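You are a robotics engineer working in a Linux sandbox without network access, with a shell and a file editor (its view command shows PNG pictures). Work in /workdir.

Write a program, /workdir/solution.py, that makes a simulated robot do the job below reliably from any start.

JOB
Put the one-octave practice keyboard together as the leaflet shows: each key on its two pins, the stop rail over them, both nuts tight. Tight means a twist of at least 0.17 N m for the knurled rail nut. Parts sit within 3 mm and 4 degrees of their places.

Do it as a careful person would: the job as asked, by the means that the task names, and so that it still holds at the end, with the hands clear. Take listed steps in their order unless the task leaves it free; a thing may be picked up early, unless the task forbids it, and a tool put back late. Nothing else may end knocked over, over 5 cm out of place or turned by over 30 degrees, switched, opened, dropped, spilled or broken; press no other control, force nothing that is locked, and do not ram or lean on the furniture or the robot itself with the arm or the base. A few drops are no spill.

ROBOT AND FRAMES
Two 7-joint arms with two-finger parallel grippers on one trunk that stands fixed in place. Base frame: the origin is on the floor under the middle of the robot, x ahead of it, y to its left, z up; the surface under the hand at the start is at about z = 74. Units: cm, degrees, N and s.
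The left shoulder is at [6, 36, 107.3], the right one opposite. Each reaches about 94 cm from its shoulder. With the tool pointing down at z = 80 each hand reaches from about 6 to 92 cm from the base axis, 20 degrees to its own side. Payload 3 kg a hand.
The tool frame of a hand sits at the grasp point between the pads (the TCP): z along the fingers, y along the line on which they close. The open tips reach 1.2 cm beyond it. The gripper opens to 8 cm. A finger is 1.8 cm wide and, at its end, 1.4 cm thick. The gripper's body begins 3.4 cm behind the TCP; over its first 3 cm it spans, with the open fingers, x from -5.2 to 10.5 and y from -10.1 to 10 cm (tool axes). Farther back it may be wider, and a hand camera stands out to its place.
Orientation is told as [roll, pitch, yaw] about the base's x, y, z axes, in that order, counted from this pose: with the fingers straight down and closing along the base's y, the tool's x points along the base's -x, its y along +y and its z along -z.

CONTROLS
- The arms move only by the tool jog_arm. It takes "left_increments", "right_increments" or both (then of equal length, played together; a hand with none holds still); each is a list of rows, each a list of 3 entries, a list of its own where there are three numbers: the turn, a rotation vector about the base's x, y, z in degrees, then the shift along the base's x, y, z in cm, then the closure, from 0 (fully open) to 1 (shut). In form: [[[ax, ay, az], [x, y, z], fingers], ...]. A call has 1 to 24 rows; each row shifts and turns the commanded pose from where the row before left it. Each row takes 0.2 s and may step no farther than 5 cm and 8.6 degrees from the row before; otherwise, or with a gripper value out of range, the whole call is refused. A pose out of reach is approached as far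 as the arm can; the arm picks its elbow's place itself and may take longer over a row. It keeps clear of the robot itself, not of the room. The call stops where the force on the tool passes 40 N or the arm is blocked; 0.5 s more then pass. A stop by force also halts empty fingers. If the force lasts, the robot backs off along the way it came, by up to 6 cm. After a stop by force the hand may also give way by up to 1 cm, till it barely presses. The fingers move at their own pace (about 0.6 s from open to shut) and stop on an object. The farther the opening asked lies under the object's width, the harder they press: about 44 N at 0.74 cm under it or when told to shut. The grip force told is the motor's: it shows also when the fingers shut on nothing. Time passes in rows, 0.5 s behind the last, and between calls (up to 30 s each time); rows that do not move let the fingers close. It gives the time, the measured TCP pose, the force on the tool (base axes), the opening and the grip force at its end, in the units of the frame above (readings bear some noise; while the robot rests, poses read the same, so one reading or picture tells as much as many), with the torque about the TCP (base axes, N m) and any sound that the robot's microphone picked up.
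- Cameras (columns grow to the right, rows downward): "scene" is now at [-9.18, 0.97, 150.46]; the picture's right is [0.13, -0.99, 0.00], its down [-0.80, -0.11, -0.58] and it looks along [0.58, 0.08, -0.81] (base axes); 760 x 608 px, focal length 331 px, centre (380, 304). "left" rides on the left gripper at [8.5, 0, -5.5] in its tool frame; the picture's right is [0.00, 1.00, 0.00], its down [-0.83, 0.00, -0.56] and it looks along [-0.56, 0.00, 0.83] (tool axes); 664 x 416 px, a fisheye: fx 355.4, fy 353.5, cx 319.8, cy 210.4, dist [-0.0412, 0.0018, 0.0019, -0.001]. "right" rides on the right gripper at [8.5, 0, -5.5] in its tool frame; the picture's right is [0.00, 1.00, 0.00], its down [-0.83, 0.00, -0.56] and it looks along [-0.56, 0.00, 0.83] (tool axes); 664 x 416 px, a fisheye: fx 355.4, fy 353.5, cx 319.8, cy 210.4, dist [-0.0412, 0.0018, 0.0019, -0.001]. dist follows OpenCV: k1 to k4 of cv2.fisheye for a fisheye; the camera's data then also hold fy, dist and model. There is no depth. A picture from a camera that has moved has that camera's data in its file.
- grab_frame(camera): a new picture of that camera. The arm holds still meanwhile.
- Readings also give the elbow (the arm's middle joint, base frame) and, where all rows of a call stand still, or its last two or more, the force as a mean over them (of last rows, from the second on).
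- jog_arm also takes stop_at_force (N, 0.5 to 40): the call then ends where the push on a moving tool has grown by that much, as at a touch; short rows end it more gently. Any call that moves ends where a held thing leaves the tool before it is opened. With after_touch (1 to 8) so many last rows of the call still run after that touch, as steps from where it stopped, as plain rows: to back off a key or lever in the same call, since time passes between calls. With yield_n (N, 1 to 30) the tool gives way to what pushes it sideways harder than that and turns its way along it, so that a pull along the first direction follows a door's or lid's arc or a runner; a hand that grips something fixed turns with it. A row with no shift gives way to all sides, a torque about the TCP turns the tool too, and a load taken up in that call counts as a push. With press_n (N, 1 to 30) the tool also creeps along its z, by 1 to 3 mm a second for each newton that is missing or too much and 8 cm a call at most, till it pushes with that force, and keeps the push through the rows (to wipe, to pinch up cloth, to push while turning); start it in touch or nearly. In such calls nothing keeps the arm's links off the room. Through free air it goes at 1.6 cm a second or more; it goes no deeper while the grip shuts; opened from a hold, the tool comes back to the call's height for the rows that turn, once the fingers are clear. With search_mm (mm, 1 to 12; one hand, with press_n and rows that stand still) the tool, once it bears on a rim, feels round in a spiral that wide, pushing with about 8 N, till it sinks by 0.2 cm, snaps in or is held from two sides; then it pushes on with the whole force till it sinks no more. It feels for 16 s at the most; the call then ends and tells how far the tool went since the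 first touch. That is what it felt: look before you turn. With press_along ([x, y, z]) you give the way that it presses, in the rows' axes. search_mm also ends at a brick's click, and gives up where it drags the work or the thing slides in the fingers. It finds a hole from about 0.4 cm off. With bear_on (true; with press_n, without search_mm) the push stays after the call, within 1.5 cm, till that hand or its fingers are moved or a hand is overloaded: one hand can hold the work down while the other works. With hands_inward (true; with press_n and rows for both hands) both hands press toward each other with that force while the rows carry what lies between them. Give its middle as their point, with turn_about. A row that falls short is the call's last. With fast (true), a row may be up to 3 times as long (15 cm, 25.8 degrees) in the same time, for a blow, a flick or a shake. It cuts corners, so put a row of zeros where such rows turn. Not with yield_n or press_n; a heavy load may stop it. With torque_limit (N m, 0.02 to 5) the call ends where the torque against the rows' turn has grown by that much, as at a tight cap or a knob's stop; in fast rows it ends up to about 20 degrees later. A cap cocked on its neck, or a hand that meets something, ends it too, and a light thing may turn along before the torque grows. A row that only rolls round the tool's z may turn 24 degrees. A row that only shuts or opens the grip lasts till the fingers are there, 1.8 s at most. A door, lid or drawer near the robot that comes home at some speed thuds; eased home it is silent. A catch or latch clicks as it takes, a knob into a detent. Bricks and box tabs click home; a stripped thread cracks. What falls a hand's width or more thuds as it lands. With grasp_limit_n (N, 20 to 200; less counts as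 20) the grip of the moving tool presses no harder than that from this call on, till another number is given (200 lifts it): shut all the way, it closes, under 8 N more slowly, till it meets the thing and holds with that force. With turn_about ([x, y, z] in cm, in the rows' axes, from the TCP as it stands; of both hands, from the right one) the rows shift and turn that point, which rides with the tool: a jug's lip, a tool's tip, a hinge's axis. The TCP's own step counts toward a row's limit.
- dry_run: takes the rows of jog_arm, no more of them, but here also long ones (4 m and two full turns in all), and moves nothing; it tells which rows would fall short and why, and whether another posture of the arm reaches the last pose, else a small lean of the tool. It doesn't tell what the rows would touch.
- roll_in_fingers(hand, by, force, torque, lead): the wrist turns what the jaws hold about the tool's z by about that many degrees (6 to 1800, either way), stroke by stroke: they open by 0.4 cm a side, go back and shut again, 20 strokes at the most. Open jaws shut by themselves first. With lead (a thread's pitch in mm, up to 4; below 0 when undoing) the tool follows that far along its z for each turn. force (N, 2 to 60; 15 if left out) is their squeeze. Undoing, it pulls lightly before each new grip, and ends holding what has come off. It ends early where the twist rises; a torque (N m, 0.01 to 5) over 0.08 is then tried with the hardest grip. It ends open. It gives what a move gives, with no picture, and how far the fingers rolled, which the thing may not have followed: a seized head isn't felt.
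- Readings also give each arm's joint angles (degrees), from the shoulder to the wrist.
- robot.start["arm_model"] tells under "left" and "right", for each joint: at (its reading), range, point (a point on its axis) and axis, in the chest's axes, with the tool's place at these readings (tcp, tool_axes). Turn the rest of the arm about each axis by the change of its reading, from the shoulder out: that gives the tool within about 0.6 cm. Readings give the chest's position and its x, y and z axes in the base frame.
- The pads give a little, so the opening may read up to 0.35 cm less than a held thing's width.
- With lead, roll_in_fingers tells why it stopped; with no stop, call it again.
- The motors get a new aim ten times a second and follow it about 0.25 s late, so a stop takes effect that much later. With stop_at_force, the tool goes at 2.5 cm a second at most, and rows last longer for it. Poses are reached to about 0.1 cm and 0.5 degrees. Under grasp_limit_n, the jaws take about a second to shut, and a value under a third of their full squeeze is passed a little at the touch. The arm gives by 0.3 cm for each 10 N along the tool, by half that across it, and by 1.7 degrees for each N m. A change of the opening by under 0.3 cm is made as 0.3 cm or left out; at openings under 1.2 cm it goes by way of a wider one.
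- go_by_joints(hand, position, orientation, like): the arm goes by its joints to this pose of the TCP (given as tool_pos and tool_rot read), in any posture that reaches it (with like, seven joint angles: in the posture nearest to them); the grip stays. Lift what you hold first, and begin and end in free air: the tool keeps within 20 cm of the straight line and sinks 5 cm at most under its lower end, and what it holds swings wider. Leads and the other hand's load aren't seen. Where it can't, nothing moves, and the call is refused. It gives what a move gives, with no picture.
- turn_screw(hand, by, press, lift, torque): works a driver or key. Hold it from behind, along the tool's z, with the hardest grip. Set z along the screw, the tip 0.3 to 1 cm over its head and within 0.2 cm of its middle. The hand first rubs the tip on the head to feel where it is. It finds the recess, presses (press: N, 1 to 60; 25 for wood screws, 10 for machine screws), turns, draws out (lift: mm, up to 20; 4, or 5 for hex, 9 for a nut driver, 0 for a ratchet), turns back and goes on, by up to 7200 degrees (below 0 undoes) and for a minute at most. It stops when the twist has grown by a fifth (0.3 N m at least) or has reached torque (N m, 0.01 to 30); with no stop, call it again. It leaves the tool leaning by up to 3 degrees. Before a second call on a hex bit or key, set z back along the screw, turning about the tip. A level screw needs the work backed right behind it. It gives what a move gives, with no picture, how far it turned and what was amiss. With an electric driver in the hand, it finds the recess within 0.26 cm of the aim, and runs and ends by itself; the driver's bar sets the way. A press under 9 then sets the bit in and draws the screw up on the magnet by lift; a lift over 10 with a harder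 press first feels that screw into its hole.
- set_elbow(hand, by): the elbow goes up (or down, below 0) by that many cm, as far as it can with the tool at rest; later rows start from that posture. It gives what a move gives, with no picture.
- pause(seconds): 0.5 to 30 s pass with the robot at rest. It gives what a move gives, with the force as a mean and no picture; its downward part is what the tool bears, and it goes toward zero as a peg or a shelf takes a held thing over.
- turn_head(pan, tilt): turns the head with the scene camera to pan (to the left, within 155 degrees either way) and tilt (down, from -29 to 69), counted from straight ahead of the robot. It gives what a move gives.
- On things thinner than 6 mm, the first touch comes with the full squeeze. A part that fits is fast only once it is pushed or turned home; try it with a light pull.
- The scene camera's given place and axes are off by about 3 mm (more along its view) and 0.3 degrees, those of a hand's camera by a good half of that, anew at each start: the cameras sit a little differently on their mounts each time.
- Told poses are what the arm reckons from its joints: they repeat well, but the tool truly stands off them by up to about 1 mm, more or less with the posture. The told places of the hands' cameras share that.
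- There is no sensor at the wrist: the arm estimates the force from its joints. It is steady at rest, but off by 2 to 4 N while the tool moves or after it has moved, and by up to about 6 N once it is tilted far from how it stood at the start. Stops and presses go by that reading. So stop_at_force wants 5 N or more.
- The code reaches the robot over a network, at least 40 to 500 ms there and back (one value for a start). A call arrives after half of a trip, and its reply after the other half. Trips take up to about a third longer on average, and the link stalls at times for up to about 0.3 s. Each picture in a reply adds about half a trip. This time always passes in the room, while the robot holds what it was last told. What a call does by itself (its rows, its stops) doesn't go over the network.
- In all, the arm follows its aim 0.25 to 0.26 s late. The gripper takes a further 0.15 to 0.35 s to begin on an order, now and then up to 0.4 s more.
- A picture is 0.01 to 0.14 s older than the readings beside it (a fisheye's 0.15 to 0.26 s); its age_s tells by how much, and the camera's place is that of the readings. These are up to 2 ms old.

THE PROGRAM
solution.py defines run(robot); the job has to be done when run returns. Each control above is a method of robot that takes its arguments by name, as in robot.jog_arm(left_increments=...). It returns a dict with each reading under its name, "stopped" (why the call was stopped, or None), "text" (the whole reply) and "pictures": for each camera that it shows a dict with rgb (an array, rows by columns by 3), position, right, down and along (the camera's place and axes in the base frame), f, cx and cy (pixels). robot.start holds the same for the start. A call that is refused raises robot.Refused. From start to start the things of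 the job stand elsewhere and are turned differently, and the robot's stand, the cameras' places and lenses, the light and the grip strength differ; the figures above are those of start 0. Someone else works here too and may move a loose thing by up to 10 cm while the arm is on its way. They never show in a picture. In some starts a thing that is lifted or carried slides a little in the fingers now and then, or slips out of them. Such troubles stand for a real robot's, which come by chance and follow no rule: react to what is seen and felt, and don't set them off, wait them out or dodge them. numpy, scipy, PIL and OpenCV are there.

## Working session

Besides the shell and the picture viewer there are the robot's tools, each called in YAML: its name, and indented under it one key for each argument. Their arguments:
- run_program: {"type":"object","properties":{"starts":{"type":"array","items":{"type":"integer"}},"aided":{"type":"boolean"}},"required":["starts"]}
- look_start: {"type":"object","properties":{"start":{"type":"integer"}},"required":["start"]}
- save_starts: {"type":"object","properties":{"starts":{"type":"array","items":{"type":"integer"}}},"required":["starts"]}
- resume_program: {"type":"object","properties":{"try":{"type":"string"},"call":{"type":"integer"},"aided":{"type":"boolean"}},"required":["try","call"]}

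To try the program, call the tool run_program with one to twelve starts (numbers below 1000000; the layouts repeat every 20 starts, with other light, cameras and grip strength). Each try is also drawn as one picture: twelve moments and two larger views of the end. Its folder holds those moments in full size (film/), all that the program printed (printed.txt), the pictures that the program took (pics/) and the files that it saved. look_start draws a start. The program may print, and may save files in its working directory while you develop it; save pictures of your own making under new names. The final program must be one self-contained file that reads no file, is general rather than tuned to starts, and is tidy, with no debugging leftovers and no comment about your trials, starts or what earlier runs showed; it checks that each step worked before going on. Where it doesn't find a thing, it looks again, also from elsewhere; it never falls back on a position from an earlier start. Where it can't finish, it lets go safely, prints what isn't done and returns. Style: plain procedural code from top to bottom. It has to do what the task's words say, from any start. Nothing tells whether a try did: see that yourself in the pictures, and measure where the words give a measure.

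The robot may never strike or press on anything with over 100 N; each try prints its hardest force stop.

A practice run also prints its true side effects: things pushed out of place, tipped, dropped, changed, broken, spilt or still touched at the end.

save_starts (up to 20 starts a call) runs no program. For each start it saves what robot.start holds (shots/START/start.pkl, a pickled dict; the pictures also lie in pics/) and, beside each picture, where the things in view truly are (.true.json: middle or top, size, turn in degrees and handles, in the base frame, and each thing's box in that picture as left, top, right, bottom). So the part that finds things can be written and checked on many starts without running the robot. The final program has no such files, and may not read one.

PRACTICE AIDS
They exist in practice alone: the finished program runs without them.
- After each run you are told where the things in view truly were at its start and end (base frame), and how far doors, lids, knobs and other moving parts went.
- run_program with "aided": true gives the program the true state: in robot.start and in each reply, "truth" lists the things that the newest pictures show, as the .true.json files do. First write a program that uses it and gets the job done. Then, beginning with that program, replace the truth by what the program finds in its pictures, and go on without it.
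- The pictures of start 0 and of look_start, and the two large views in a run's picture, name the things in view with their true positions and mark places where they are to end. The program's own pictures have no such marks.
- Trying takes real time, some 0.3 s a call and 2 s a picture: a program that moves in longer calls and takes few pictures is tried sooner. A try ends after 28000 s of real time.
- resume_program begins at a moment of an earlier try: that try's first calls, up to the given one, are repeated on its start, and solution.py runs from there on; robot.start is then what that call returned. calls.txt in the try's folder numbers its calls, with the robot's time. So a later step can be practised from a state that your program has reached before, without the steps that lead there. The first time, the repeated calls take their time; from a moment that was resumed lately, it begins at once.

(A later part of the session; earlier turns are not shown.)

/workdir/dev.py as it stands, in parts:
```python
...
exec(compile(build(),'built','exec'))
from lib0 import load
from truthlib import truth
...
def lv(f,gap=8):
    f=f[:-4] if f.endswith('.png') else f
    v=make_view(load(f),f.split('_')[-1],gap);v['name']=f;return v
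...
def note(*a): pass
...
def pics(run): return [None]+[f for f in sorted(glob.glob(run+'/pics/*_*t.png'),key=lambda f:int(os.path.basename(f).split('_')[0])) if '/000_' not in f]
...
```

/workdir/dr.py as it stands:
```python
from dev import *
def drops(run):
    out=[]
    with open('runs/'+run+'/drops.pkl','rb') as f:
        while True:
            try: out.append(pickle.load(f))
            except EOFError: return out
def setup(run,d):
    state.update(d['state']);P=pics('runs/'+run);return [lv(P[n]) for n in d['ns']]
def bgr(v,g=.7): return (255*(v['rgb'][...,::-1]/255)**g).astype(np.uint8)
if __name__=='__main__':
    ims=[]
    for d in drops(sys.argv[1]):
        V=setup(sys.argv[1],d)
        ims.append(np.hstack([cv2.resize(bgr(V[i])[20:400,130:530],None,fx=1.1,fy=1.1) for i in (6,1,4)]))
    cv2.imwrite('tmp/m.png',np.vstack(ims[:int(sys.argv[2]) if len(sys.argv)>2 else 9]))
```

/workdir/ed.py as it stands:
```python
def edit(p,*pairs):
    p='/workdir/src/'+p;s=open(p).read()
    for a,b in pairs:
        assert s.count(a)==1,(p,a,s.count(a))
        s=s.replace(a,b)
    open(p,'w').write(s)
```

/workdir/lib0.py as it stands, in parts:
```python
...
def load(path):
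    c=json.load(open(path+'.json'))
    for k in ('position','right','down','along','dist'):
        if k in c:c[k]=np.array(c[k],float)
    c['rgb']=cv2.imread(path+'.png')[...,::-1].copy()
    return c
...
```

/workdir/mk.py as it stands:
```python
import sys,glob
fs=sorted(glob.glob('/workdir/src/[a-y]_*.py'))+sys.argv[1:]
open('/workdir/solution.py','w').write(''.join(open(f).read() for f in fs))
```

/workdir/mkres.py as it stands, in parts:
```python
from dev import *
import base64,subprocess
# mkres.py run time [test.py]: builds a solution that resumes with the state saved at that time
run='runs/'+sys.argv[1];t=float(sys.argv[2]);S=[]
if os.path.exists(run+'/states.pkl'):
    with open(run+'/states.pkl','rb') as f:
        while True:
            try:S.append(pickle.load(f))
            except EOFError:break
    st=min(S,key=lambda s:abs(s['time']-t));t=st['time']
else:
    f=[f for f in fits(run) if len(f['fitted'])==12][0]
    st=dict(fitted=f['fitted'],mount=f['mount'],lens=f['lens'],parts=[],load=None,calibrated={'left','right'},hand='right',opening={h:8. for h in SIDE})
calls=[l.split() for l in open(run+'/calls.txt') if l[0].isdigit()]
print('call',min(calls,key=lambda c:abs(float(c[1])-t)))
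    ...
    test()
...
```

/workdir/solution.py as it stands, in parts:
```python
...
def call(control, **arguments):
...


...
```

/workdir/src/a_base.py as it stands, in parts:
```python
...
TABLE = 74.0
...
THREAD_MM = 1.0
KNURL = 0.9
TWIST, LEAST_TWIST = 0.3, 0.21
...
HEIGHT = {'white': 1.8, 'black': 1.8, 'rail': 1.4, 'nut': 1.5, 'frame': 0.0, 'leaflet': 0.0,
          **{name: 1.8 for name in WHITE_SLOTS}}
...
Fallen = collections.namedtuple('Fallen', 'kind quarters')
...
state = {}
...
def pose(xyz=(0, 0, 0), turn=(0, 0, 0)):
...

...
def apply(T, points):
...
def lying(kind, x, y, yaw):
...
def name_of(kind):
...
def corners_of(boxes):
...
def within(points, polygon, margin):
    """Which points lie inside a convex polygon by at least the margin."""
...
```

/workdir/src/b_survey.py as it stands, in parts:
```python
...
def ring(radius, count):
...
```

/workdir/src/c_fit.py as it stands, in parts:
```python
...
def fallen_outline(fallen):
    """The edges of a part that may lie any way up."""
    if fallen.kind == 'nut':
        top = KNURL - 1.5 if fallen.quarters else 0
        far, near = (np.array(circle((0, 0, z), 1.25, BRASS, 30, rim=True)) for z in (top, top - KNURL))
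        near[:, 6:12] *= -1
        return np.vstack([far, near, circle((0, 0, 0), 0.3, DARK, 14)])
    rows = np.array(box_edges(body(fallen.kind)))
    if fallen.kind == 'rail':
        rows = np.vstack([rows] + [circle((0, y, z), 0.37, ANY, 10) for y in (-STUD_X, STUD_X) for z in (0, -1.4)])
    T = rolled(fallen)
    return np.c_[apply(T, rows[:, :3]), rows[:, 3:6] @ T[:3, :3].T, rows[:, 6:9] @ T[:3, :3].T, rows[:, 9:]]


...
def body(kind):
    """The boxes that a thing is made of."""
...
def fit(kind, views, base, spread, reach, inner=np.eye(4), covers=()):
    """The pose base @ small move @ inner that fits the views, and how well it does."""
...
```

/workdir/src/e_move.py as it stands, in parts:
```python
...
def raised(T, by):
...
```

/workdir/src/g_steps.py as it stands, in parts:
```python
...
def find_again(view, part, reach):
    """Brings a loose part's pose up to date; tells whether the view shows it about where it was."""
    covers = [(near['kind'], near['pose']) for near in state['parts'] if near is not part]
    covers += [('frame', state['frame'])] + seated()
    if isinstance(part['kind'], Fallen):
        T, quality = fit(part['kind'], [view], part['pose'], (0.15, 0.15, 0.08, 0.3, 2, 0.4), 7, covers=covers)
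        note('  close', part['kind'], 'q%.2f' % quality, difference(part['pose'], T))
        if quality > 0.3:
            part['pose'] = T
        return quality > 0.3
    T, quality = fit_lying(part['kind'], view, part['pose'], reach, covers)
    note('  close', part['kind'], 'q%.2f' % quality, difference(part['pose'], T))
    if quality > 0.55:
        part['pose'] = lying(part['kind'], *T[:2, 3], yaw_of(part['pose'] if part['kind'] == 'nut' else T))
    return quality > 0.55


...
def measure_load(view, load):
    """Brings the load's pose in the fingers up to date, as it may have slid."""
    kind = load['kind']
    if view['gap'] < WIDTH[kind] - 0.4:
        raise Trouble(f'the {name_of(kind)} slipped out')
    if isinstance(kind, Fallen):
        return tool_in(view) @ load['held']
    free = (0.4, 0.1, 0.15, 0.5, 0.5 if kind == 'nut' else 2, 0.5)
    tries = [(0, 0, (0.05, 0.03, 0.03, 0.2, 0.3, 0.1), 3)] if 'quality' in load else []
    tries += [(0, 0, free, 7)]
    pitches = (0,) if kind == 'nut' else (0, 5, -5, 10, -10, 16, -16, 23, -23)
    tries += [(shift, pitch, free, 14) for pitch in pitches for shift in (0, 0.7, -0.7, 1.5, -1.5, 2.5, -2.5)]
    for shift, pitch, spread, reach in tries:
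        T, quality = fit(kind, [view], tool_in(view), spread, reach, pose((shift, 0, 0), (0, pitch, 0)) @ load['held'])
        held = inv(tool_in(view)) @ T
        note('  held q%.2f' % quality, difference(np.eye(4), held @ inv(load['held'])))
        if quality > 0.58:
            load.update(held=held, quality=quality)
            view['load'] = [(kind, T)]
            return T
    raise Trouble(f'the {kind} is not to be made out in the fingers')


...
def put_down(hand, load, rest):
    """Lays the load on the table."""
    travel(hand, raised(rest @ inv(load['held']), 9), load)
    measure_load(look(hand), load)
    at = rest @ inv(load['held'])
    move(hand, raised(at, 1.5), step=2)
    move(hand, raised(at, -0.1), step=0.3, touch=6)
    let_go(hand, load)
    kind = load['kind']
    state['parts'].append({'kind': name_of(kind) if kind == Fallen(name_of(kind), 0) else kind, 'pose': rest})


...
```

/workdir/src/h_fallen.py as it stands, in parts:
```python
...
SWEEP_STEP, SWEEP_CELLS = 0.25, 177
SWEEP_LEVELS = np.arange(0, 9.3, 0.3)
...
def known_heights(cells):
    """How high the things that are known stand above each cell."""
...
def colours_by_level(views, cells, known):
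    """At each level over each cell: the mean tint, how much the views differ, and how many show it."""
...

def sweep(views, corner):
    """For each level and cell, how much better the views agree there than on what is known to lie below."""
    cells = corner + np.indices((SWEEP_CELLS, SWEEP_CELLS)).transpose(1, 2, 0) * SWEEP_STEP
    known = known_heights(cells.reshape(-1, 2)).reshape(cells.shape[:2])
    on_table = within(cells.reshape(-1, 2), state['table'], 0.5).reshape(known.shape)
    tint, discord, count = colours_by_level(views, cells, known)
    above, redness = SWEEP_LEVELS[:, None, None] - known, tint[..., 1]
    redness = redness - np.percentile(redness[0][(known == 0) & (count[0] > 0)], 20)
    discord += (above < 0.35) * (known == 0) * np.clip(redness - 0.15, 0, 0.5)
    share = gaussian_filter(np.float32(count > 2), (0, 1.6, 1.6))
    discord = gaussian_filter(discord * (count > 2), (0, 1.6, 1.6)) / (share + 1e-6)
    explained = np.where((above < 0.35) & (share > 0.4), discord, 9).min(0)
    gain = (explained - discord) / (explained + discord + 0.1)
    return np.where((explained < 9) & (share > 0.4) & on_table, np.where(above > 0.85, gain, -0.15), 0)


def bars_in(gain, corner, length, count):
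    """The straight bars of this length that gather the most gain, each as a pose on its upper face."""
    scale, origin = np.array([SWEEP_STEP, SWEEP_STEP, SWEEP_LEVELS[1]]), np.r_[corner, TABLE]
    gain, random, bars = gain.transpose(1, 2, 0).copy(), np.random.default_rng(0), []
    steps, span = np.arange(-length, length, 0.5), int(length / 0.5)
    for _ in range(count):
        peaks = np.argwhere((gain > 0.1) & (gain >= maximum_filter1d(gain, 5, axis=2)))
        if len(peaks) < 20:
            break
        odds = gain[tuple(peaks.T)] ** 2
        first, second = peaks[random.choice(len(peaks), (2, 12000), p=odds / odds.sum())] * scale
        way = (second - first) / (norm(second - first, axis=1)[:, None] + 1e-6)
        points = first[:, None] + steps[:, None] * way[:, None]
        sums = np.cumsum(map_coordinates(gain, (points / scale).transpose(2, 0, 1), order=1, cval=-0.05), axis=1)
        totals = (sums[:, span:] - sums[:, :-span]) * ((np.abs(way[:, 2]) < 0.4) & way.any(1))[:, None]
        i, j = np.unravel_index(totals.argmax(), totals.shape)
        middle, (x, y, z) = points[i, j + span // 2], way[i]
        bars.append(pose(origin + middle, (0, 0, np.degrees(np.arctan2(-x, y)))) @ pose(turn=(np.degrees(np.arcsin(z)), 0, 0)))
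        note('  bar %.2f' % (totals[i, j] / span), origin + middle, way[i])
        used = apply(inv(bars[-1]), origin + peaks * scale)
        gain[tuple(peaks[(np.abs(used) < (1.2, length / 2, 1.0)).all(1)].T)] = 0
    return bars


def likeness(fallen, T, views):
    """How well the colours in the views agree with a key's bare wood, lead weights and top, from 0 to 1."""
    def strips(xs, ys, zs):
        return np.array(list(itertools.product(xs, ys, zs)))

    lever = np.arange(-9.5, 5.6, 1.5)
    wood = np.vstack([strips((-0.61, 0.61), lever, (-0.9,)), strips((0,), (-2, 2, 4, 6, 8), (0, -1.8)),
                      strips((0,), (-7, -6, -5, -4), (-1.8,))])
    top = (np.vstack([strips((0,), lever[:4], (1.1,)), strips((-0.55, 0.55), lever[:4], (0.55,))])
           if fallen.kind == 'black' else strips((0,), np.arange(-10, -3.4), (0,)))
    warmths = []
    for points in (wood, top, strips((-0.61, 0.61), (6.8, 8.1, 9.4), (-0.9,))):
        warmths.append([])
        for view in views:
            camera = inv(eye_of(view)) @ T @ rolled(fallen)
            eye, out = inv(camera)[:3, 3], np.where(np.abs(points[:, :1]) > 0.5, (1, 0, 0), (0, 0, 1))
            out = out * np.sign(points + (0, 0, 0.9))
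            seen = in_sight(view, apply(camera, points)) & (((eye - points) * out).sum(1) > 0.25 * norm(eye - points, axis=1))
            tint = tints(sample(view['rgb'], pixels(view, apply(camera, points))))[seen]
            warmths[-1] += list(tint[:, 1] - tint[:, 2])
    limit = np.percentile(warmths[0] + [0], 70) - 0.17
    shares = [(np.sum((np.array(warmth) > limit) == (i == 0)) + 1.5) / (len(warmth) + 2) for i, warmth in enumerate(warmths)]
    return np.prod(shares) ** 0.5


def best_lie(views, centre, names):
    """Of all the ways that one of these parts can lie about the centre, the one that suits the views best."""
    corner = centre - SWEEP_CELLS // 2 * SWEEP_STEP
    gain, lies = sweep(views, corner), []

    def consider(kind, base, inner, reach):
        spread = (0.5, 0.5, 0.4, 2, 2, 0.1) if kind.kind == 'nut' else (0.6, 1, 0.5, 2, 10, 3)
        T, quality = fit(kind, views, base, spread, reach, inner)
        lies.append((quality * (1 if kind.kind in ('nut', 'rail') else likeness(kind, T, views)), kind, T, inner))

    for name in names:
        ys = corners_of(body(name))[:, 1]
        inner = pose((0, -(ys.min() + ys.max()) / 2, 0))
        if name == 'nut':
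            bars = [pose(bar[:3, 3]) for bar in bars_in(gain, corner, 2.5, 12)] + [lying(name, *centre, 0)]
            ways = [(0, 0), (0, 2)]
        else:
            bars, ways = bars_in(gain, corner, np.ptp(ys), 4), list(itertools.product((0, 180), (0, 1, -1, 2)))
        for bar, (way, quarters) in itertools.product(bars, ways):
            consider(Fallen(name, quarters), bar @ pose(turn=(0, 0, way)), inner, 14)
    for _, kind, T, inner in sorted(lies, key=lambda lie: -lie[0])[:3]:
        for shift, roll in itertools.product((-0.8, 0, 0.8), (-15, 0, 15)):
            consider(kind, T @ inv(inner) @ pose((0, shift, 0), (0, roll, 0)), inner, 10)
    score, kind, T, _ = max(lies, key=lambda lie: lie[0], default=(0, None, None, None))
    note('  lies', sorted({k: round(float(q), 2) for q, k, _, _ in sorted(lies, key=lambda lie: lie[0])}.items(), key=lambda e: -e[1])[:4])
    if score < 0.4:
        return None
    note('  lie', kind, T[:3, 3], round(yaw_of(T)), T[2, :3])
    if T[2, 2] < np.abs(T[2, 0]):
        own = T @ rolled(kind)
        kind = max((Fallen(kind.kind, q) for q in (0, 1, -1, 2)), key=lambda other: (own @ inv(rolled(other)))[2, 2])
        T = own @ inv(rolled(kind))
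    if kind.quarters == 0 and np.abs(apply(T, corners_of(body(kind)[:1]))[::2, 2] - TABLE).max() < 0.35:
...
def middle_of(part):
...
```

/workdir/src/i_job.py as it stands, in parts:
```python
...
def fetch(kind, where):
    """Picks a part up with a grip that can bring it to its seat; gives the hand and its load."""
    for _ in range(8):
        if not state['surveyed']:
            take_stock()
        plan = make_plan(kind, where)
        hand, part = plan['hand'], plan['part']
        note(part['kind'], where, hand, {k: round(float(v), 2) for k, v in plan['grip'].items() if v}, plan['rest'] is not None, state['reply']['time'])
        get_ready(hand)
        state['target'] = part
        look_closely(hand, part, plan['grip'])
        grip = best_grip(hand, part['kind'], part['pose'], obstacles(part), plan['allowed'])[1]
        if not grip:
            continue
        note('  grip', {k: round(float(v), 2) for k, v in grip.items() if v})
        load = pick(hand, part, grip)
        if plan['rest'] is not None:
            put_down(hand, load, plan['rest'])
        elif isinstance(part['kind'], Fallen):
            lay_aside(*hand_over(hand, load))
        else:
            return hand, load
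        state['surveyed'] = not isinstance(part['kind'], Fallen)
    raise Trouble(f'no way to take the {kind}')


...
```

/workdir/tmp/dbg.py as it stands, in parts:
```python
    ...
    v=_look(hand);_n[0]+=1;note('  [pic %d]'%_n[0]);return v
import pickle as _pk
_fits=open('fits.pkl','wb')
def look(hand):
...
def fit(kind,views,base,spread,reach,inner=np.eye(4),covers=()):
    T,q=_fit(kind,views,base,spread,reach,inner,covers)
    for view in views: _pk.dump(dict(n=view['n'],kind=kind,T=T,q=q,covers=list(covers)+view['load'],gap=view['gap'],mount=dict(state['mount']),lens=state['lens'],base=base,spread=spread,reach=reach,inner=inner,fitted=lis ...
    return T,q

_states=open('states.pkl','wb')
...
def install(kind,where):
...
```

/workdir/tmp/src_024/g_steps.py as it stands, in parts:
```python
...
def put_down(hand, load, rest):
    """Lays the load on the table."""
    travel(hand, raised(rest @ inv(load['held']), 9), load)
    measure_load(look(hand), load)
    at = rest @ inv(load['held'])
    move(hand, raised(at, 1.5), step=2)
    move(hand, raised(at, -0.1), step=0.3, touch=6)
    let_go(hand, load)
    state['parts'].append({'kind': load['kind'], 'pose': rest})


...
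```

```bash
cd /workdir; cat > t13.py <<'E'
from dr import *
import dev
run='024_start29';D=drops(run)
for d,xy in ((D[4],(48.2,-48.1)),(D[3],(60.9,-36.5)),(D[4],(63.7,-46.9))):
  V=setup(run,d)
  for K in (.7,.8,.9):
   o=''
   for dz in (0,-.1):
    dev.KNURL=K;fallen_outline.cache_clear()
    for q in (0,2):
        T,Q=fit(Fallen('nut',q),V,raised(lying('nut',*xy,0),dz),(.5,.5,.005,.1,.1,.1),7);o+=' q%d: %.2f z%.2f'%(q,Q,T[2,3])
   print(xy,K,o)
V=setup(run,D[4]);state['table']=np.array([(27,-71),(27,58),(99,58),(99,-71)])
state['parts']=state['parts']+[dict(kind=Fallen('B',-1),pose=pose((49.01,-26.34,77.49),(0,0,-54.2))@pose(turn=(-4.6,0,0))@pose(turn=(0,-7,0)))]
c=np.array((45,-50.))-22;G=sweep(V,c);dev.note=print;bars_in(G,c,2.5,12)
i=np.rint((np.array((48.2,-48.1))-c)/.25).astype(int);print(G[:,i[0],i[1]])
E
python t13.py
```

```text
(48.2, -48.1) 0.7  q0: 0.71 z75.50 q2: 0.84 z75.50 q0: 0.77 z75.40 q2: 0.84 z75.40
(48.2, -48.1) 0.8  q0: 0.73 z75.50 q2: 0.83 z75.50 q0: 0.76 z75.40 q2: 0.84 z75.40
(48.2, -48.1) 0.9  q0: 0.73 z75.50 q2: 0.83 z75.50 q0: 0.76 z75.40 q2: 0.84 z75.40
(60.9, -36.5) 0.7  q0: 0.89 z75.50 q2: 0.43 z75.50 q0: 0.87 z75.40 q2: 0.45 z75.40
(60.9, -36.5) 0.8  q0: 0.83 z75.50 q2: 0.45 z75.50 q0: 0.82 z75.40 q2: 0.45 z75.40
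(60.9, -36.5) 0.9  q0: 0.79 z75.50 q2: 0.48 z75.50 q0: 0.79 z75.40 q2: 0.50 z75.40
(63.7, -46.9) 0.7  q0: 0.85 z75.50 q2: 0.31 z75.50 q0: 0.83 z75.40 q2: 0.33 z75.40
(63.7, -46.9) 0.8  q0: 0.78 z75.50 q2: 0.35 z75.50 q0: 0.80 z75.40 q2: 0.35 z75.40
(63.7, -46.9) 0.9  q0: 0.78 z75.50 q2: 0.36 z75.50 q0: 0.78 z75.40 q2: 0.41 z75.40
  bar 0.73 [ 54.76 -29.25  77.2 ] [-0.98  0.   -0.21]
  bar 0.72 [ 54.52 -29.25  76.86] [-0.96  0.   -0.29]
  bar 0.72 [ 54.75 -29.25  76.7 ] [-1.  0.  0.]
  bar 0.71 [ 54.5  -29.25  76.4 ] [-1.  0.  0.]
  bar 0.71 [ 52.25 -29.25  76.1 ] [-1.  0.  0.]
  bar 0.71 [ 51.25 -29.25  76.4 ] [0.99 0.   0.17]
  bar 0.71 [ 54.5  -29.25  76.1 ] [-1.  0.  0.]
  bar 0.70 [ 52.5  -29.25  76.7 ] [-1.  0.  0.]
  bar 0.70 [ 52.5  -29.25  77.3 ] [-0.96  0.   -0.29]
  bar 0.70 [ 53.5  -29.25  75.8 ] [1. 0. 0.]
  bar 0.68 [ 51.27 -29.25  77.35] [0.99 0.   0.17]
  bar 0.69 [ 51.5  -29.25  77.3 ] [-1.  0.  0.]
[-0.15 -0.15 -0.15  0.32  0.36  0.34  0.25  0.17  0.12  0.08  0.04 -0.   -0.02 -0.02 -0.01  0.01  0.04  0.06  0.09  0.12  0.16  0.2   0.25  0.3   0.34  0.38  0.42  0.45
  0.48  0.51  0.54  0.56]
```

```bash
cd /workdir; python - <<'E'
from ed import edit
edit('a_base.py',("KNURL = 0.9","KNURL = 0.7"))
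s=open('/workdir/src/h_fallen.py').read()
a=s.index("def sweep(");b=s.index("def likeness(")
s=s[:a]+'''def surplus(views, cells, known):
    """For each level and cell, how much better the views agree there than on what is known to lie below."""
    tint, discord, count = colours_by_level(views, cells, known)
    above, redness = SWEEP_LEVELS[:, None, None] - known, tint[..., 1]
    redness = redness - np.percentile(redness[0][(known == 0) & (count[0] > 0)], 20)
    discord += (above < 0.35) * (known == 0) * np.clip(redness - 0.15, 0, 0.5)
    share = gaussian_filter(np.float32(count > 2), (0, 1.6, 1.6))
    discord = gaussian_filter(discord * (count > 2), (0, 1.6, 1.6)) / (share + 1e-6)
    explained = np.where((above < 0.35) & (share > 0.4), discord, 9).min(0)
    gain = (explained - discord) / (explained + discord + 0.1)
    on_table = within(cells.reshape(-1, 2), state['table'], 0.5).reshape(known.shape)
    return np.where((explained < 9) & (share > 0.4) & on_table, np.where(above > 0.85, gain, -0.15), 0)


def likely_bars(views, cells, known, length):
    """The straight bars of this length that gather the most surplus, each as a pose on its upper face."""
    scale, origin = np.array([SWEEP_STEP, SWEEP_STEP, SWEEP_LEVELS[1]]), np.r_[cells[0, 0], TABLE]
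    gain, random, bars = surplus(views, cells, known).transpose(1, 2, 0).copy(), np.random.default_rng(0), []
    steps, span = np.arange(-length, length, 0.5), int(length / 0.5)
    while len(bars) < 4 and (gain > 0.1).sum() > 200:
        peaks = np.argwhere((gain > 0.1) & (gain >= maximum_filter(gain, (1, 1, 5))))
        odds = gain[tuple(peaks.T)] ** 2
        first, second = peaks[random.choice(len(peaks), (2, 12000), p=odds / odds.sum())] * scale
        way = (second - first) / (norm(second - first, axis=1)[:, None] + 1e-6)
        points = first[:, None] + steps[:, None] * way[:, None]
        sums = np.cumsum(map_coordinates(gain, (points / scale).transpose(2, 0, 1), order=1, cval=-0.05), axis=1)
        totals = (sums[:, span:] - sums[:, :-span]) * ((np.abs(way[:, 2]) < 0.4) & way.any(1))[:, None]
        i, j = np.unravel_index(totals.argmax(), totals.shape)
        heading, slope = np.degrees([np.arctan2(-way[i, 0], way[i, 1]), np.arcsin(way[i, 2])])
        bars.append(pose(origin + points[i, j + span // 2], (0, 0, heading)) @ pose(turn=(slope, 0, 0)))
        note('  bar %.2f' % (totals[i, j] / span), bars[-1][:3, 3], way[i])
        used = (np.abs(apply(inv(bars[-1]), origin + peaks * scale)) < (1.2, length / 2, 1.0)).all(1)
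        gain[tuple(peaks[used].T)] = 0
    return bars


def likely_nuts(views, cells, known):
    """The places where a dark spot in a brassy ring shows at a nut's height above what is known."""
    tint, _, count = colours_by_level(views, cells, known)
    support = cv2.dilate(known, np.ones((3, 3)))
    level = np.abs(SWEEP_LEVELS[:, None, None] - support - HEIGHT['nut']).argmin(0)
    tint, count = tint[(level, *np.indices(known.shape))], count[(level, *np.indices(known.shape))]
    around = np.array([np.roll(tint, np.rint(spot / SWEEP_STEP).astype(int), (0, 1)) for spot in ring(0.75, 12)])
    warmth = np.percentile(around[..., 1] - around[..., 2], 20, axis=0) - np.median((tint[..., 1] - tint[..., 2])[count > 2])
    score = np.maximum(warmth + 0.3, 0) * (np.percentile(around[..., 0], 20, axis=0) - tint[..., 0]) * (count > 2)
    peaks = np.argwhere((score >= maximum_filter(score, 9)) & (score > 0.02))
    return [pose((*cells[i, j], TABLE + support[i, j] + HEIGHT['nut']))
            for i, j in sorted(peaks, key=lambda peak: -score[tuple(peak)])[:8]]


'''+s[b:]
a=s.index("def best_lie(");b=s.index("    note('  lies'")
s=s[:a]+'''def best_lie(views, centre, names):
    """Of all the ways that one of these parts can lie about the centre, the one that suits the views best."""
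    cells = centre + (np.indices((SWEEP_CELLS, SWEEP_CELLS)).transpose(1, 2, 0) - SWEEP_CELLS // 2) * SWEEP_STEP
    known, lies = known_heights(cells.reshape(-1, 2)).reshape(cells.shape[:2]), []

    def consider(kind, middle, spread, reach):
        ys = corners_of(body(kind))[:, 1]
        inner = pose((0, -(ys.min() + ys.max()) / 2, 0))
        T, quality = fit(kind, views, middle, spread, reach, inner)
        colours = 1 if kind.kind == 'nut' else likeness(kind, T, views)
        lies.append((quality * colours, kind, T, T @ inv(inner)))

    free = (0.6, 1, 0.5, 2, 10, 3)
    for name in set(names) - {'nut'}:
        for bar in likely_bars(views, cells, known, np.ptp(corners_of(body(name))[:, 1])):
            for way, quarters in itertools.product((0, 180), (0, 1, -1, 2)):
                consider(Fallen(name, quarters), bar @ pose(turn=(0, 0, way)), free, 14)
    for _, kind, _, middle in sorted(lies, key=lambda lie: -lie[0])[:3]:
        for shift, roll in itertools.product((-0.8, 0, 0.8), (-15, 0, 15)):
            consider(kind, middle @ pose((0, shift, 0), (0, roll, 0)), free, 10)
    for T, quarters in itertools.product(likely_nuts(views, cells, known) if 'nut' in names else [], (0, 2)):
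        unsure = 0.005 if T[2, 3] < TABLE + 2 else 0.1
        consider(Fallen('nut', quarters), T, (0.3, 0.3, unsure, 20 * unsure, 20 * unsure, 0.1), 7)
    score, kind, T, _ = max(lies, key=lambda lie: lie[0], default=(0, None, None, None))
'''+s[b:]
s=s.replace('''    lever = np.arange(-9.5, 5.6, 1.5)
''','''    if fallen.kind == 'rail':
        return 1
    lever = np.arange(-9.5, 5.6, 1.5)
''')
open('/workdir/src/h_fallen.py','w').write(s)
edit('a_base.py',("maximum_filter1d","maximum_filter"))
edit('g_steps.py',("""    state['parts'].append({'kind': name_of(kind) if kind == Fallen(name_of(kind), 0) else kind, 'pose': rest})
""","""    state['parts'].append({'kind': kind, 'pose': rest})
"""),("""    kind = load['kind']
    state['parts'].append({'kind': kind, 'pose': rest})""","""    state['parts'].append({'kind': load['kind'], 'pose': rest})"""))
edit('i_job.py',("""        state['surveyed'] = not isinstance(part['kind'], Fallen)
""","""        if isinstance(part['kind'], Fallen):
            state['parts'][-1]['doubt'], state['surveyed'] = True, False
"""))
E
python t12.py 024_start29 | sed 's/Fallen(kind=//g; s/quarters=//g'
```

```text
  lies [('A', 0), 0.8), ('A', 2), 0.44), ('A', -1), 0.22), ('A', 1), 0.21)]
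  lie 'A', 0) [50.32 47.95 75.71] -101 [-0.01  0.    1.  ]
0 A A 11.4s
  lies [('black', 1), 0.73), ('black', -1), 0.64), ('black', 2), 0.34), ('black', 0), 0.29)]
  lie 'black', 1) [50.16 -5.08 80.82] -66 [ 0.44 -0.02  0.9 ]
1 black 'black', 1) 8.7s
  lies [('rail', 0), 0.97), ('rail', 2), 0.97), ('rail', 1), 0.71), ('rail', -1), 0.7)]
  lie 'rail', 0) [48.01 23.58 75.28] -81 [-0.01 -0.    1.  ]
2 rail rail 8.4s
  lies [('B', -1), 0.65), ('B', 1), 0.32), ('B', 2), 0.22), ('B', 0), 0.04)]
  lie 'B', -1) [ 49.01 -26.34  77.49] -54 [ 0.12 -0.08  0.99]
3 B 'B', -1) 9.2s
  lies [('nut', 2), 0.84), ('nut', 0), 0.71)]
  lie 'nut', 2) [ 48.13 -48.01  75.5 ] 0 [0. 0. 1.]
4 nut 'nut', 2) 1.9s
```

```bash
cd /workdir; tail -2 runs/024_start29/calls.txt; cat > mkdrop.py <<'E'
from dr import *
import base64,subprocess
# mkdrop.py run [files]: resume after the last recorded drop, with all dropped parts as lost
D=drops(sys.argv[1]);st=D[-1]['state']
st.update(lost=[dict(kind=d['kind'],pose=d['at'],doubt=True) for d in D],surveyed=False,target={},load=None,placing=None)
open('tmp/resume.py','w').write("""
import base64 as _b
def run(robot):
    state.clear();state.update(_pk.loads(_b.b64decode(%r)));state.update(robot=robot,reply=robot.start)
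    call('pause',seconds=.5)
    test()
"""%base64.b64encode(pickle.dumps(st)))
subprocess.run(['python','mk.py','tmp/dbg.py','tmp/resume.py']+sys.argv[2:])
E
python - <<'E'
s=open('/workdir/tmp/dbg.py').read()
s=s.replace("import pickle as _pk\n","""import pickle as _pk,io as _io,types as _ty,sys as _sy
_m=_ty.ModuleType('fallenmod');_m.Fallen=Fallen;_sy.modules['fallenmod']=_m;Fallen.__module__='fallenmod'
""")
s=s.replace("    for view in views: _pk.dump(","    for view in (views if len(views)<3 else []): _pk.dump(")
s+='''
_take_stock=take_stock
def take_stock():
    _take_stock();note('STOCK',[(p['kind'],middle_of(p).round()) for p in state['parts']],state['reply']['time'])
    _pk.dump({k:v for k,v in state.items() if k not in ('robot','reply')}|{'time':state['reply']['time']},_states);_states.flush()
_arounds=open('drops.pkl','wb')
_best_lie=best_lie
def best_lie(views,centre,names):
    _pk.dump(dict(names=names,centre=centre,ns=[v['n'] for v in views],state={k:v for k,v in state.items() if k not in ('robot','reply')}),_arounds);_arounds.flush()
    return _best_lie(views,centre,names)
'''
open('/workdir/tmp/dbg.py','w').write(s)
s=open('/workdir/dev.py').read()
s=s.replace("from lib0 import load","import types as _ty\n_m=_ty.ModuleType('fallenmod');_m.Fallen=Fallen;sys.modules['fallenmod']=_m;Fallen.__module__='fallenmod'\nfrom lib0 import load")
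open('/workdir/dev.py','w').write(s)
s=open('/workdir/mkres.py').read()
s=s.replace("calls=[","st={'lost':[],'surveyed':True,'target':{}}|st\ncalls=[")
open('/workdir/mkres.py','w').write(s)
E
cat > tmp/test.py <<'E'
def test():
    try: install('A',9)
    except (Trouble,state['robot'].Refused) as t: print(t);note('TROUBLE',t)
E
python mkdrop.py 024_start29 tmp/test.py; python -c "import ast;ast.parse(open('solution.py').read())"; python -m pyflakes solution.py 2>/dev/null | head
```

```text
367 490.1 s grab_frame
368 492.6 s jog_arm
```

resume_program:
  try: "024_start29"
  call: 368

```text
start 29: the program ran to its end; ended at 1468 s after 492 calls; force stops 0; side effects: keys sharp8 is still touched; picture: runs/025_start29/film.png
truly, at the start (base frame, cm): keyboard frame middle [48.7, -7.5, 78.0], turned -86.0 degrees; yellow-dotted white key middle [42.9, 13.5, 74.9], turned -87.0 degrees; black key middle [54.0, 40.9, 75.4], turned 88.0 degrees; blue-dotted white key middle [45.7, 19.7, 74.9], turned -92.0 degrees; red-dotted white key middle [45.9, 25.7, 74.9], turned -89.0 degrees; black key middle [47.1, 29.8, 75.4], turned -90.0 degrees; green-dotted white key middle [44.7, 33.9, 74.9], turned -88.0 degrees; black key middle [47.6, -22.9, 75.4], turned -90.0 degrees; purple-dotted white key middle [44.3, -27.1, 74.9], turned -88.0 degrees; black key middle [48.8, -31.0, 75.4], turned -91.0 degrees; orange-dotted white key middle [42.6, -37.7, 74.9], turned -93.0 degrees; black key middle [46.2, -51.5, 75.4], turned -54.0 degrees; teal-dotted white key middle [69.9, -28.0, 74.9], turned 0.0 degrees; key stop rail middle [64.0, 25.2, 74.7], turned -103.0 degrees; knurled rail nut middle [63.7, -46.9, 74.7], turned -133.0 degrees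; knurled rail nut middle [60.9, -36.5, 74.7], turned 6.0 degrees
truly, at the end (base frame, cm): keyboard frame middle [48.7, -7.5, 78.0], turned -86.0 degrees; yellow-dotted white key middle [48.9, -5.2, 78.2], turned -87.0 degrees; black key middle [51.5, -3.9, 78.7], turned -86.0 degrees; blue-dotted white key middle [47.7, 48.5, 74.9], turned -101.0 degrees; red-dotted white key middle [48.6, -0.5, 78.2], turned -86.0 degrees; black key middle [50.8, 15.0, 83.4], turned 94.0 degrees; green-dotted white key middle [49.1, -7.4, 78.2], turned -86.0 degrees; black key middle [47.6, -22.9, 75.4], turned -90.0 degrees; purple-dotted white key middle [46.8, -28.2, 76.7], turned 89.0 degrees; black key middle [48.8, -31.0, 75.4], turned -91.0 degrees; orange-dotted white key middle [48.8, -2.9, 78.2], turned -86.0 degrees; black key middle [51.4, -1.1, 78.7], turned -86.0 degrees; teal-dotted white key middle [49.2, -9.8, 78.2], turned -86.0 degrees; key stop rail middle [48.0, 23.5, 74.7], turned 9.0 degrees; keyboard leaflet middle [84.1, -2.8, 87.3], turned -85.0 degrees
the black is not to be made out in the fingers
```

```bash
cd /workdir; cat > sl.sh <<'E'
# short log: sl.sh run [grep -v pattern]
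awk '/\[pic/{p=$2;next} {print p,$0}' runs/$1/log.txt | grep -v -E "   found|    lean|  bar |   line|ELBOW|${2:-zzzz}" | sed -e "s/Fallen(kind=/F(/g; s/quarters=//g; s/array//g; s/  */ /g; s/'//g" | cut -c1-${W:-230}
E
bash sl.sh 025_start29 | head -120
```

```text
8] survey [A, black, black, rail, nut, nut] True True
18] survey [A, black, black, rail, nut, nut] True True
18] frame q0.86 [ 0.14 0.02 -0.01 0.02 0.01 1.48]
18] frame wide q0.88 [ 0.15 0.01 -0. 0.01 0.01 1.62]
25] lies [(F(A, 0), 0.73), (F(rail, 1), 0.57), (F(rail, -1), 0.57), (F(B, 0), 0.41)]
25] lie F(A, 0) [50.33 47.97 75.76] -101 [0. 0. 1.]
25] lies [(F(nut, 0), 0.27), (F(nut, 2), 0.27), (F(rail, -1), 0.27), (F(rail, 1), 0.26)]
32] lies [(F(rail, 0), 0.88), (F(rail, 2), 0.88), (F(rail, -1), 0.63), (F(rail, 1), 0.63)]
32] lie F(rail, 0) [48.01 23.57 75.34] 99 [-0.02 0. 1. ]
32] lies [(F(nut, 0), 0.28), (F(B, 2), 0.27), (F(nut, 2), 0.23), (F(B, 1), 0.11)]
39] lies [(F(nut, 2), 0.85), (F(nut, 0), 0.75), (F(B, 1), 0.17), (F(B, 2), 0.09)]
39] lie F(nut, 2) [ 48.12 -48.02 75.5 ] 0 [ 0. -0. 1.]
39] lies [(F(B, 0), 0.18), (F(B, 1), 0.1), (F(B, -1), 0.1), (F(B, 2), 0.1)]
46] lies [(F(black, 1), 0.27), (F(B, -1), 0.2), (F(B, 2), 0.14), (F(black, 0), 0.12)]
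53] lies [(F(B, -1), 0.64), (F(B, 1), 0.34), (F(B, 2), 0.24), (F(black, -1), 0.2)]
53] lie F(B, -1) [ 48.99 -26.34 77.48] -54 [ 0.12 -0.08 0.99]
53] lies [(F(black, 2), 0.06), (F(black, 0), 0.03), (F(black, -1), 0.02), (F(black, 1), 0.01)]
60] lies [(F(black, 2), 0.18), (F(black, 1), 0.15), (F(black, -1), 0.05), (F(black, 0), 0.04)]
67] lies [(F(black, 1), 0.73), (F(black, -1), 0.54), (F(black, 2), 0.46), (F(black, 0), 0.24)]
67] lie F(black, 1) [49.99 -5.09 80.8 ] -66 [ 0.46 -0.01 0.89]
67] STOCK [(black, ([ 49., -31.])), (black, ([ 47., -23.])), (nut, ([ 64., -47.])), (A, ([50., 48.])), (rail, ([48., 24.])), (F(nut, 2), ([ 48., -48.])), (F(B, -1), ([ 49., -27.])), (F(black, 1), ([50., -5.]))] 790.8
67] F(black, 1) 9 right {along: 6.0, spin: -90.0, roll: -20.0, depth: 0.75, opening: 3.4, cost: 9.87} False 790.8
68] close F(black, 1) q0.64 [ 0.08 0.1 0.01 -0.06 0.14 0.18]
68] grip {along: 8.0, spin: -90.0, roll: -20.0, depth: 0.95, opening: 3.4, cost: 8.87}
69] close F(black, 1) q0.88 [ 0.02 0.04 -0.02 -0.1 0.62 0.28]
69] at [ 0.01 0.07 0.03 -0.26 -0.06 -0. ]
69] gap 1.74
71] handed q1.00 [ 0.16 -0.1 0.18 -0.18 0.38 -1.87]
72] held q1.00 [-0. 0.05 0.14 0.08 0.42 0.12]
80] survey [A, black, black, black, rail, nut, nut] True True
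90] survey [A, black, black, black, rail, nut, nut] True True
90] frame q0.80 [ 0.24 0.6 -0.03 0.01 0.01 -0.4 ]
90] frame wide q0.82 [ 0.24 0.63 -0.03 0.01 0.01 -0.48]
97] lies [(F(black, 0), 0.61), (F(black, -1), 0.52), (F(black, 1), 0.5), (F(black, 2), 0.46)]
97] lie F(black, 0) [50.93 14.96 75.65] -86 [-0.01 0.02 1. ]
97] lies [(F(nut, 2), 0.38), (F(nut, 0), 0.3), (F(B, 2), 0.26), (F(B, 1), 0.18)]
104] lies [(F(nut, 2), 0.86), (F(nut, 0), 0.78), (F(B, 2), 0.21), (F(B, 1), 0.13)]
104] lie F(nut, 2) [ 48.11 -48.05 75.5 ] 0 [-0. -0. 1.]
104] lies [(F(B, 1), 0.23), (F(B, 2), 0.17), (F(B, -1), 0.13), (F(B, 0), 0.05)]
111] lies [(F(B, 1), 0.33), (F(B, 2), 0.18), (F(B, -1), 0.12), (F(B, 0), 0.03)]
118] lies [(F(B, 2), 0.27), (F(B, 1), 0.22), (F(B, -1), 0.22), (F(B, 0), 0.11)]
125] lies [(F(B, 1), 0.29), (F(B, -1), 0.17), (F(B, 2), 0.15), (F(B, 0), 0.03)]
132] lies [(F(B, 1), 0.34), (F(B, -1), 0.27), (F(B, 2), 0.26), (F(B, 0), 0.12)]
139] lies [(F(B, 1), 0.27), (F(B, 2), 0.27), (F(B, -1), 0.12), (F(B, 0), 0.03)]
139] STOCK [(A, ([50., 48.])), (black, ([ 49., -31.])), (black, ([ 47., -23.])), (rail, ([48., 24.])), (nut, ([ 63., -47.])), (F(black, 0), ([51., 15.])), (F(nut, 2), ([ 48., -48.]))] 1129.2
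139] F(black, 0) 9 left {along: 4.0, spin: 90.0, depth: 0.75, opening: 2.82, cost: 1.6} True 1129.2
140] close F(black, 0) q1.00 [-0.04 0. -0. -0.08 0.17 -0.05]
140] grip {along: 4.0, spin: 90.0, depth: 0.75, opening: 2.82, cost: 1.6}
141] close F(black, 0) q0.90 [ 0.04 0.04 0.03 -0.12 -0.1 -0.12]
141] at [-0.05 -0.01 0.05 -0.13 -0.04 -0.25]
141] gap 1.17
151] survey [A, B, black, black, black, rail, nut, nut] False True
161] survey [A, black, black, black, rail, nut, nut] True True
161] frame q0.83 [ 0.18 0.58 -0.01 -0. 0.02 1.54]
161] frame wide q0.87 [ 0.18 0.63 -0.01 0. 0.01 1.59]
168] lies [(F(black, 2), 0.58), (F(black, 0), 0.57), (F(black, 1), 0.48), (F(black, -1), 0.41)]
168] lie F(black, 2) [51.03 9.07 75.86] -86 [ 0.04 -0.01 1. ]
168] lies [(F(nut, 2), 0.31), (F(nut, 0), 0.29), (F(B, 2), 0.18), (F(B, 1), 0.11)]
175] lies [(F(nut, 2), 0.84), (F(nut, 0), 0.8), (F(B, 0), 0.19), (F(B, 2), 0.14)]
175] lie F(nut, 2) [ 48.13 -48.04 75.5 ] 0 [0. 0. 1.]
175] lies [(F(B, 1), 0.11), (F(B, 2), 0.1), (F(B, -1), 0.1), (F(B, 0), 0.04)]
182] lies [(F(B, 1), 0.31), (F(B, -1), 0.2), (F(B, 2), 0.16), (F(B, 0), 0.03)]
189] lies [(F(B, -1), 0.21), (F(B, 2), 0.15), (F(B, 0), 0.11), (F(B, 1), 0.08)]
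196] lies [(F(B, 1), 0.25), (F(B, 2), 0.16), (F(B, -1), 0.13), (F(B, 0), 0.04)]
203] lies [(F(B, 1), 0.32), (F(B, -1), 0.31), (F(B, 2), 0.29), (F(B, 0), 0.08)]
210] lies [(F(B, 2), 0.27), (F(B, 1), 0.25), (F(B, -1), 0.12), (F(B, 0), 0.03)]
210] STOCK [(A, ([50., 48.])), (black, ([ 49., -31.])), (black, ([ 47., -23.])), (rail, ([48., 24.])), (nut, ([ 63., -47.])), (F(black, 2), ([51., 9.])), (F(nut, 2), ([ 48., -48.]))] 1405.3
210] F(black, 2) 9 left {along: 6.0, spin: 90.0, depth: 0.75, opening: 2.82, cost: 2.2} False 1405.3
211] close F(black, 2) q1.00 [ 0.01 -0.05 0.02 -0. -1.51 -0.12]
211] grip {along: 6.0, spin: 90.0, depth: 0.95, opening: 2.82, cost: 0.6}
212] close F(black, 2) q0.83 [-0.05 -0.04 0.02 0.01 0.2 -0.01]
212] at [-0.05 0. 0.02 -0.12 0.18 0.25]
212] gap 1.17
214] handed q0.64 [-0.06 -0.02 0.15 -0.36 -0.09 -0.41]
214] JOINTS [-30.6, -13.5, 1.7, 138.5, 0.5, 55.2, -29.4] 1461.9
215] held q0.00 [ 0. 0. 0. -0. -0. -0.]
215] held q0.00 [ 0. 0. 0. -0. -0. -0.]
215] held q0.00 [ 0.69 -0.23 0.02 -0.12 -0.09 -0.15]
215] held q0.00 [-0.7 -0. 0. -0. -0. -0. ]
215] held q0.00 [ 1.49 -0.24 0.02 -0.12 -0.09 -0.15]
215] held q0.00 [-1.5 0. 0. -0. -0. -0. ]
215] held q0.00 [ 2.49 -0.24 0.02 -0.12 -0.09 -0.15]
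215] held q0.00 [-2.5 0. 0. -0. -0. -0. ]
215] held q0.00 [-0. 0. 0. 0. 5. -0.]
215] held q0.00 [ 0.7 -0.23 0.03 -0.12 4.89 -0.15]
215] held q0.00 [-0.7 0. 0. 0. 5. -0. ]
215] held q0.22 [ 1.84 -0.23 0.09 -0.12 6.94 -0.18]
215] held q0.00 [-1.5 -0. 0. 0. 5. -0. ]
215] held q0.13 [ 2.5 -0.21 0.03 -0.1 5.01 -0.17]
215] held q0.00 [-2.5 -0. 0. 0. 5. -0. ]
215] held q0.00 [-0.01 -0.15 0.01 -0.07 -5.04 -0.07]
215] held q0.00 [ 0.68 -0.23 0.02 -0.12 -5.07 -0.14]
215] held q0.00 [-0.7 0. 0. -0. -5. -0. ]
215] held q0.00 [ 1.48 -0.23 0.02 -0.13 -5.08 -0.15]
215] held q0.00 [-1.5 -0. 0. -0. -5. -0. ]
215] held q0.00 [ 2.48 -0.24 0.02 -0.13 -5.08 -0.16]
215] held q0.00 [-2.5 -0. 0. -0. -5. -0. ]
215] held q0.00 [ 0. 0.01 0. 0. 10.02 -0.01]
215] held q0.21 [ 0.94 -0.24 0.09 -0.11 10.85 -0.1 ]
215] held q0.00 [-0.7 0. 0. 0. 10. -0. ]
215] held q0.27 [ 1.46 -0.24 0.02 -0.12 9.74 -0.24]
215] held q0.00 [-1.5 0. 0. -0. 10. 0. ]
215] held q0.22 [ 2.03 -0.24 -0.01 -0.12 7.69 -0.35]
215] held q0.00 [-2.5 -0. -0. -0. 10. 0. ]
215] held q0.00 [ -0.03 -0.21 0.02 -0.1 -10.04 -0.09]
215] held q0.00 [ 0.67 -0.22 0.02 -0.12 -10.06 -0.12]
215] held q0.00 [ -0.7 -0. 0. 0. -10. 0. ]
215] held q0.00 [ 1.47 -0.23 0.02 -0.13 -10.06 -0.14]
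215] held q0.00 [ -1.5 -0. 0. 0. -10. 0. ]
215] held q0.00 [ 2.47 -0.23 0.02 -0.15 -10.07 -0.16]
215] held q0.00 [ -2.5 0. 0. 0. -10. 0. ]
215] held q0.04 [ 0. 0.02 0. 0.01 15.99 -0.02]
215] held q0.00 [ 0.47 -0.02 -0.06 -0. 14.8 0.04]
215] held q0.00 [-0.67 0.02 0.01 0.01 16.07 -0.02]
215] held q0.00 [ 1.51 -0.25 0.04 0.01 13.89 0.38]
215] held q0.00 [-1.5 0. 0. 0. 16. -0. ]
215] held q0.00 [ 2.52 -0.2 0.09 0.09 13.74 0.66]
215] held q0.00 [-2.5 0. 0. -0. 16. 0. ]
215] held q0.00 [ -0.03 -0.22 0.01 -0.1 -16.04 -0.1 ]
215] held q0.00 [ 0.66 -0.22 0.02 -0.12 -16.04 -0.11]
```

```bash
cd /workdir; cat > t15.py <<'E'
from dr import *
import dev
# t15.py run indices: rerun best_lie on recorded searches
run=sys.argv[1];D=drops(run);sel=[int(a) for a in sys.argv[2:]] or range(len(D))
dev.note=lambda *a: print(*a) if 'lie' in a[0] or (len(sel)<4 and 'bar' in a[0]) else 0
for j in sel:
    d=D[j];V=setup(run,d);t=time.time();print('#',j,d['ns'][-1],d['names'],d['centre'].round())
    p=best_lie(V,d['centre'],d['names'])
E
python - <<'E'
from dr import *
for j,d in enumerate(drops('025_start29')): print(j,d['ns'][-1],d['names'],d['centre'].round(),end=' | ')
P=pics('runs/025_start29')
cv2.imwrite('tmp/m.png',np.vstack([np.hstack([bgr(lv(P[n])) for n in r]) for r in ((69,71),(72,214))]))
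E
python t15.py 025_start29 15 9 | sed 's/Fallen(kind=//g; s/quarters=//g'
```

```text
0 25 ['A', 'B', 'black', 'rail', 'nut'] [50. 48.] | 1 25 ['B', 'black', 'rail', 'nut'] [50. 48.] | 2 32 ['B', 'black', 'rail', 'nut'] [48. 24.] | 3 32 ['B', 'black', 'nut'] [48. 24.] | 4 39 ['B', 'black', 'nut'] [ 48. -48.] | 5 39 ['B', 'black'] [ 48. -48.] | 6 46 ['B', 'black'] [50. -5.] | 7 53 ['B', 'black'] [ 50. -28.] | 8 53 ['black'] [ 50. -28.] | 9 60 ['black'] [61. -5.] | 10 67 ['black'] [39. -5.] | 11 97 ['B', 'black', 'nut'] [51. 15.] | 12 97 ['B', 'nut'] [51. 15.] | 13 104 ['B', 'nut'] [ 48. -48.] | 14 104 ['B'] [ 48. -48.] | 15 111 ['B'] [ 49. -27.] | 16 118 ['B'] [ 60. -27.] | 17 125 ['B'] [ 38. -27.] | 18 132 ['B'] [ 49. -12.] | 19 139 ['B'] [ 49. -42.] | 20 168 ['B', 'black', 'nut'] [51.  9.] | 21 168 ['B', 'nut'] [51.  9.] | 22 175 ['B', 'nut'] [ 48. -48.] | 23 175 ['B'] [ 48. -48.] | 24 182 ['B'] [ 49. -27.] | 25 189 ['B'] [ 60. -27.] | 26 196 ['B'] [ 38. -27.] | 27 203 ['B'] [ 49. -12.] | 28 210 ['B'] [ 49. -42.] | # 15 111 ['B'] [ 49. -27.]
  bar 0.68 [ 44.99 -28.95  77.71] [ 0.79  0.61 -0.08]
  bar 0.56 [ 44.38 -29.81  77.32] [-0.77 -0.64  0.05]
  bar 0.57 [ 44.43 -29.57  78.37] [ 0.79  0.61 -0.09]
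  bar 0.55 [ 42.53 -31.45  77.35] [ 0.81  0.59 -0.09]
  lies [('B', 1), 0.33), ('B', 2), 0.14), ('B', -1), 0.12), ('B', 0), 0.03)]
# 9 60 ['black'] [61. -5.]
  bar 0.24 [51.31 -5.   80.62] [-0.87 -0.49  0.04]
  bar 0.21 [ 49.56 -21.37  74.9 ] [-0.99 -0.15  0.  ]
  bar 0.21 [63.15 -5.18 74.9 ] [ 0.06 -1.    0.  ]
  bar 0.18 [ 49.36 -21.33  75.2 ] [-0.99 -0.14  0.  ]
  lies [('black', 2), 0.18), ('black', 1), 0.15), ('black', -1), 0.05), ('black', 0), 0.04)]
```

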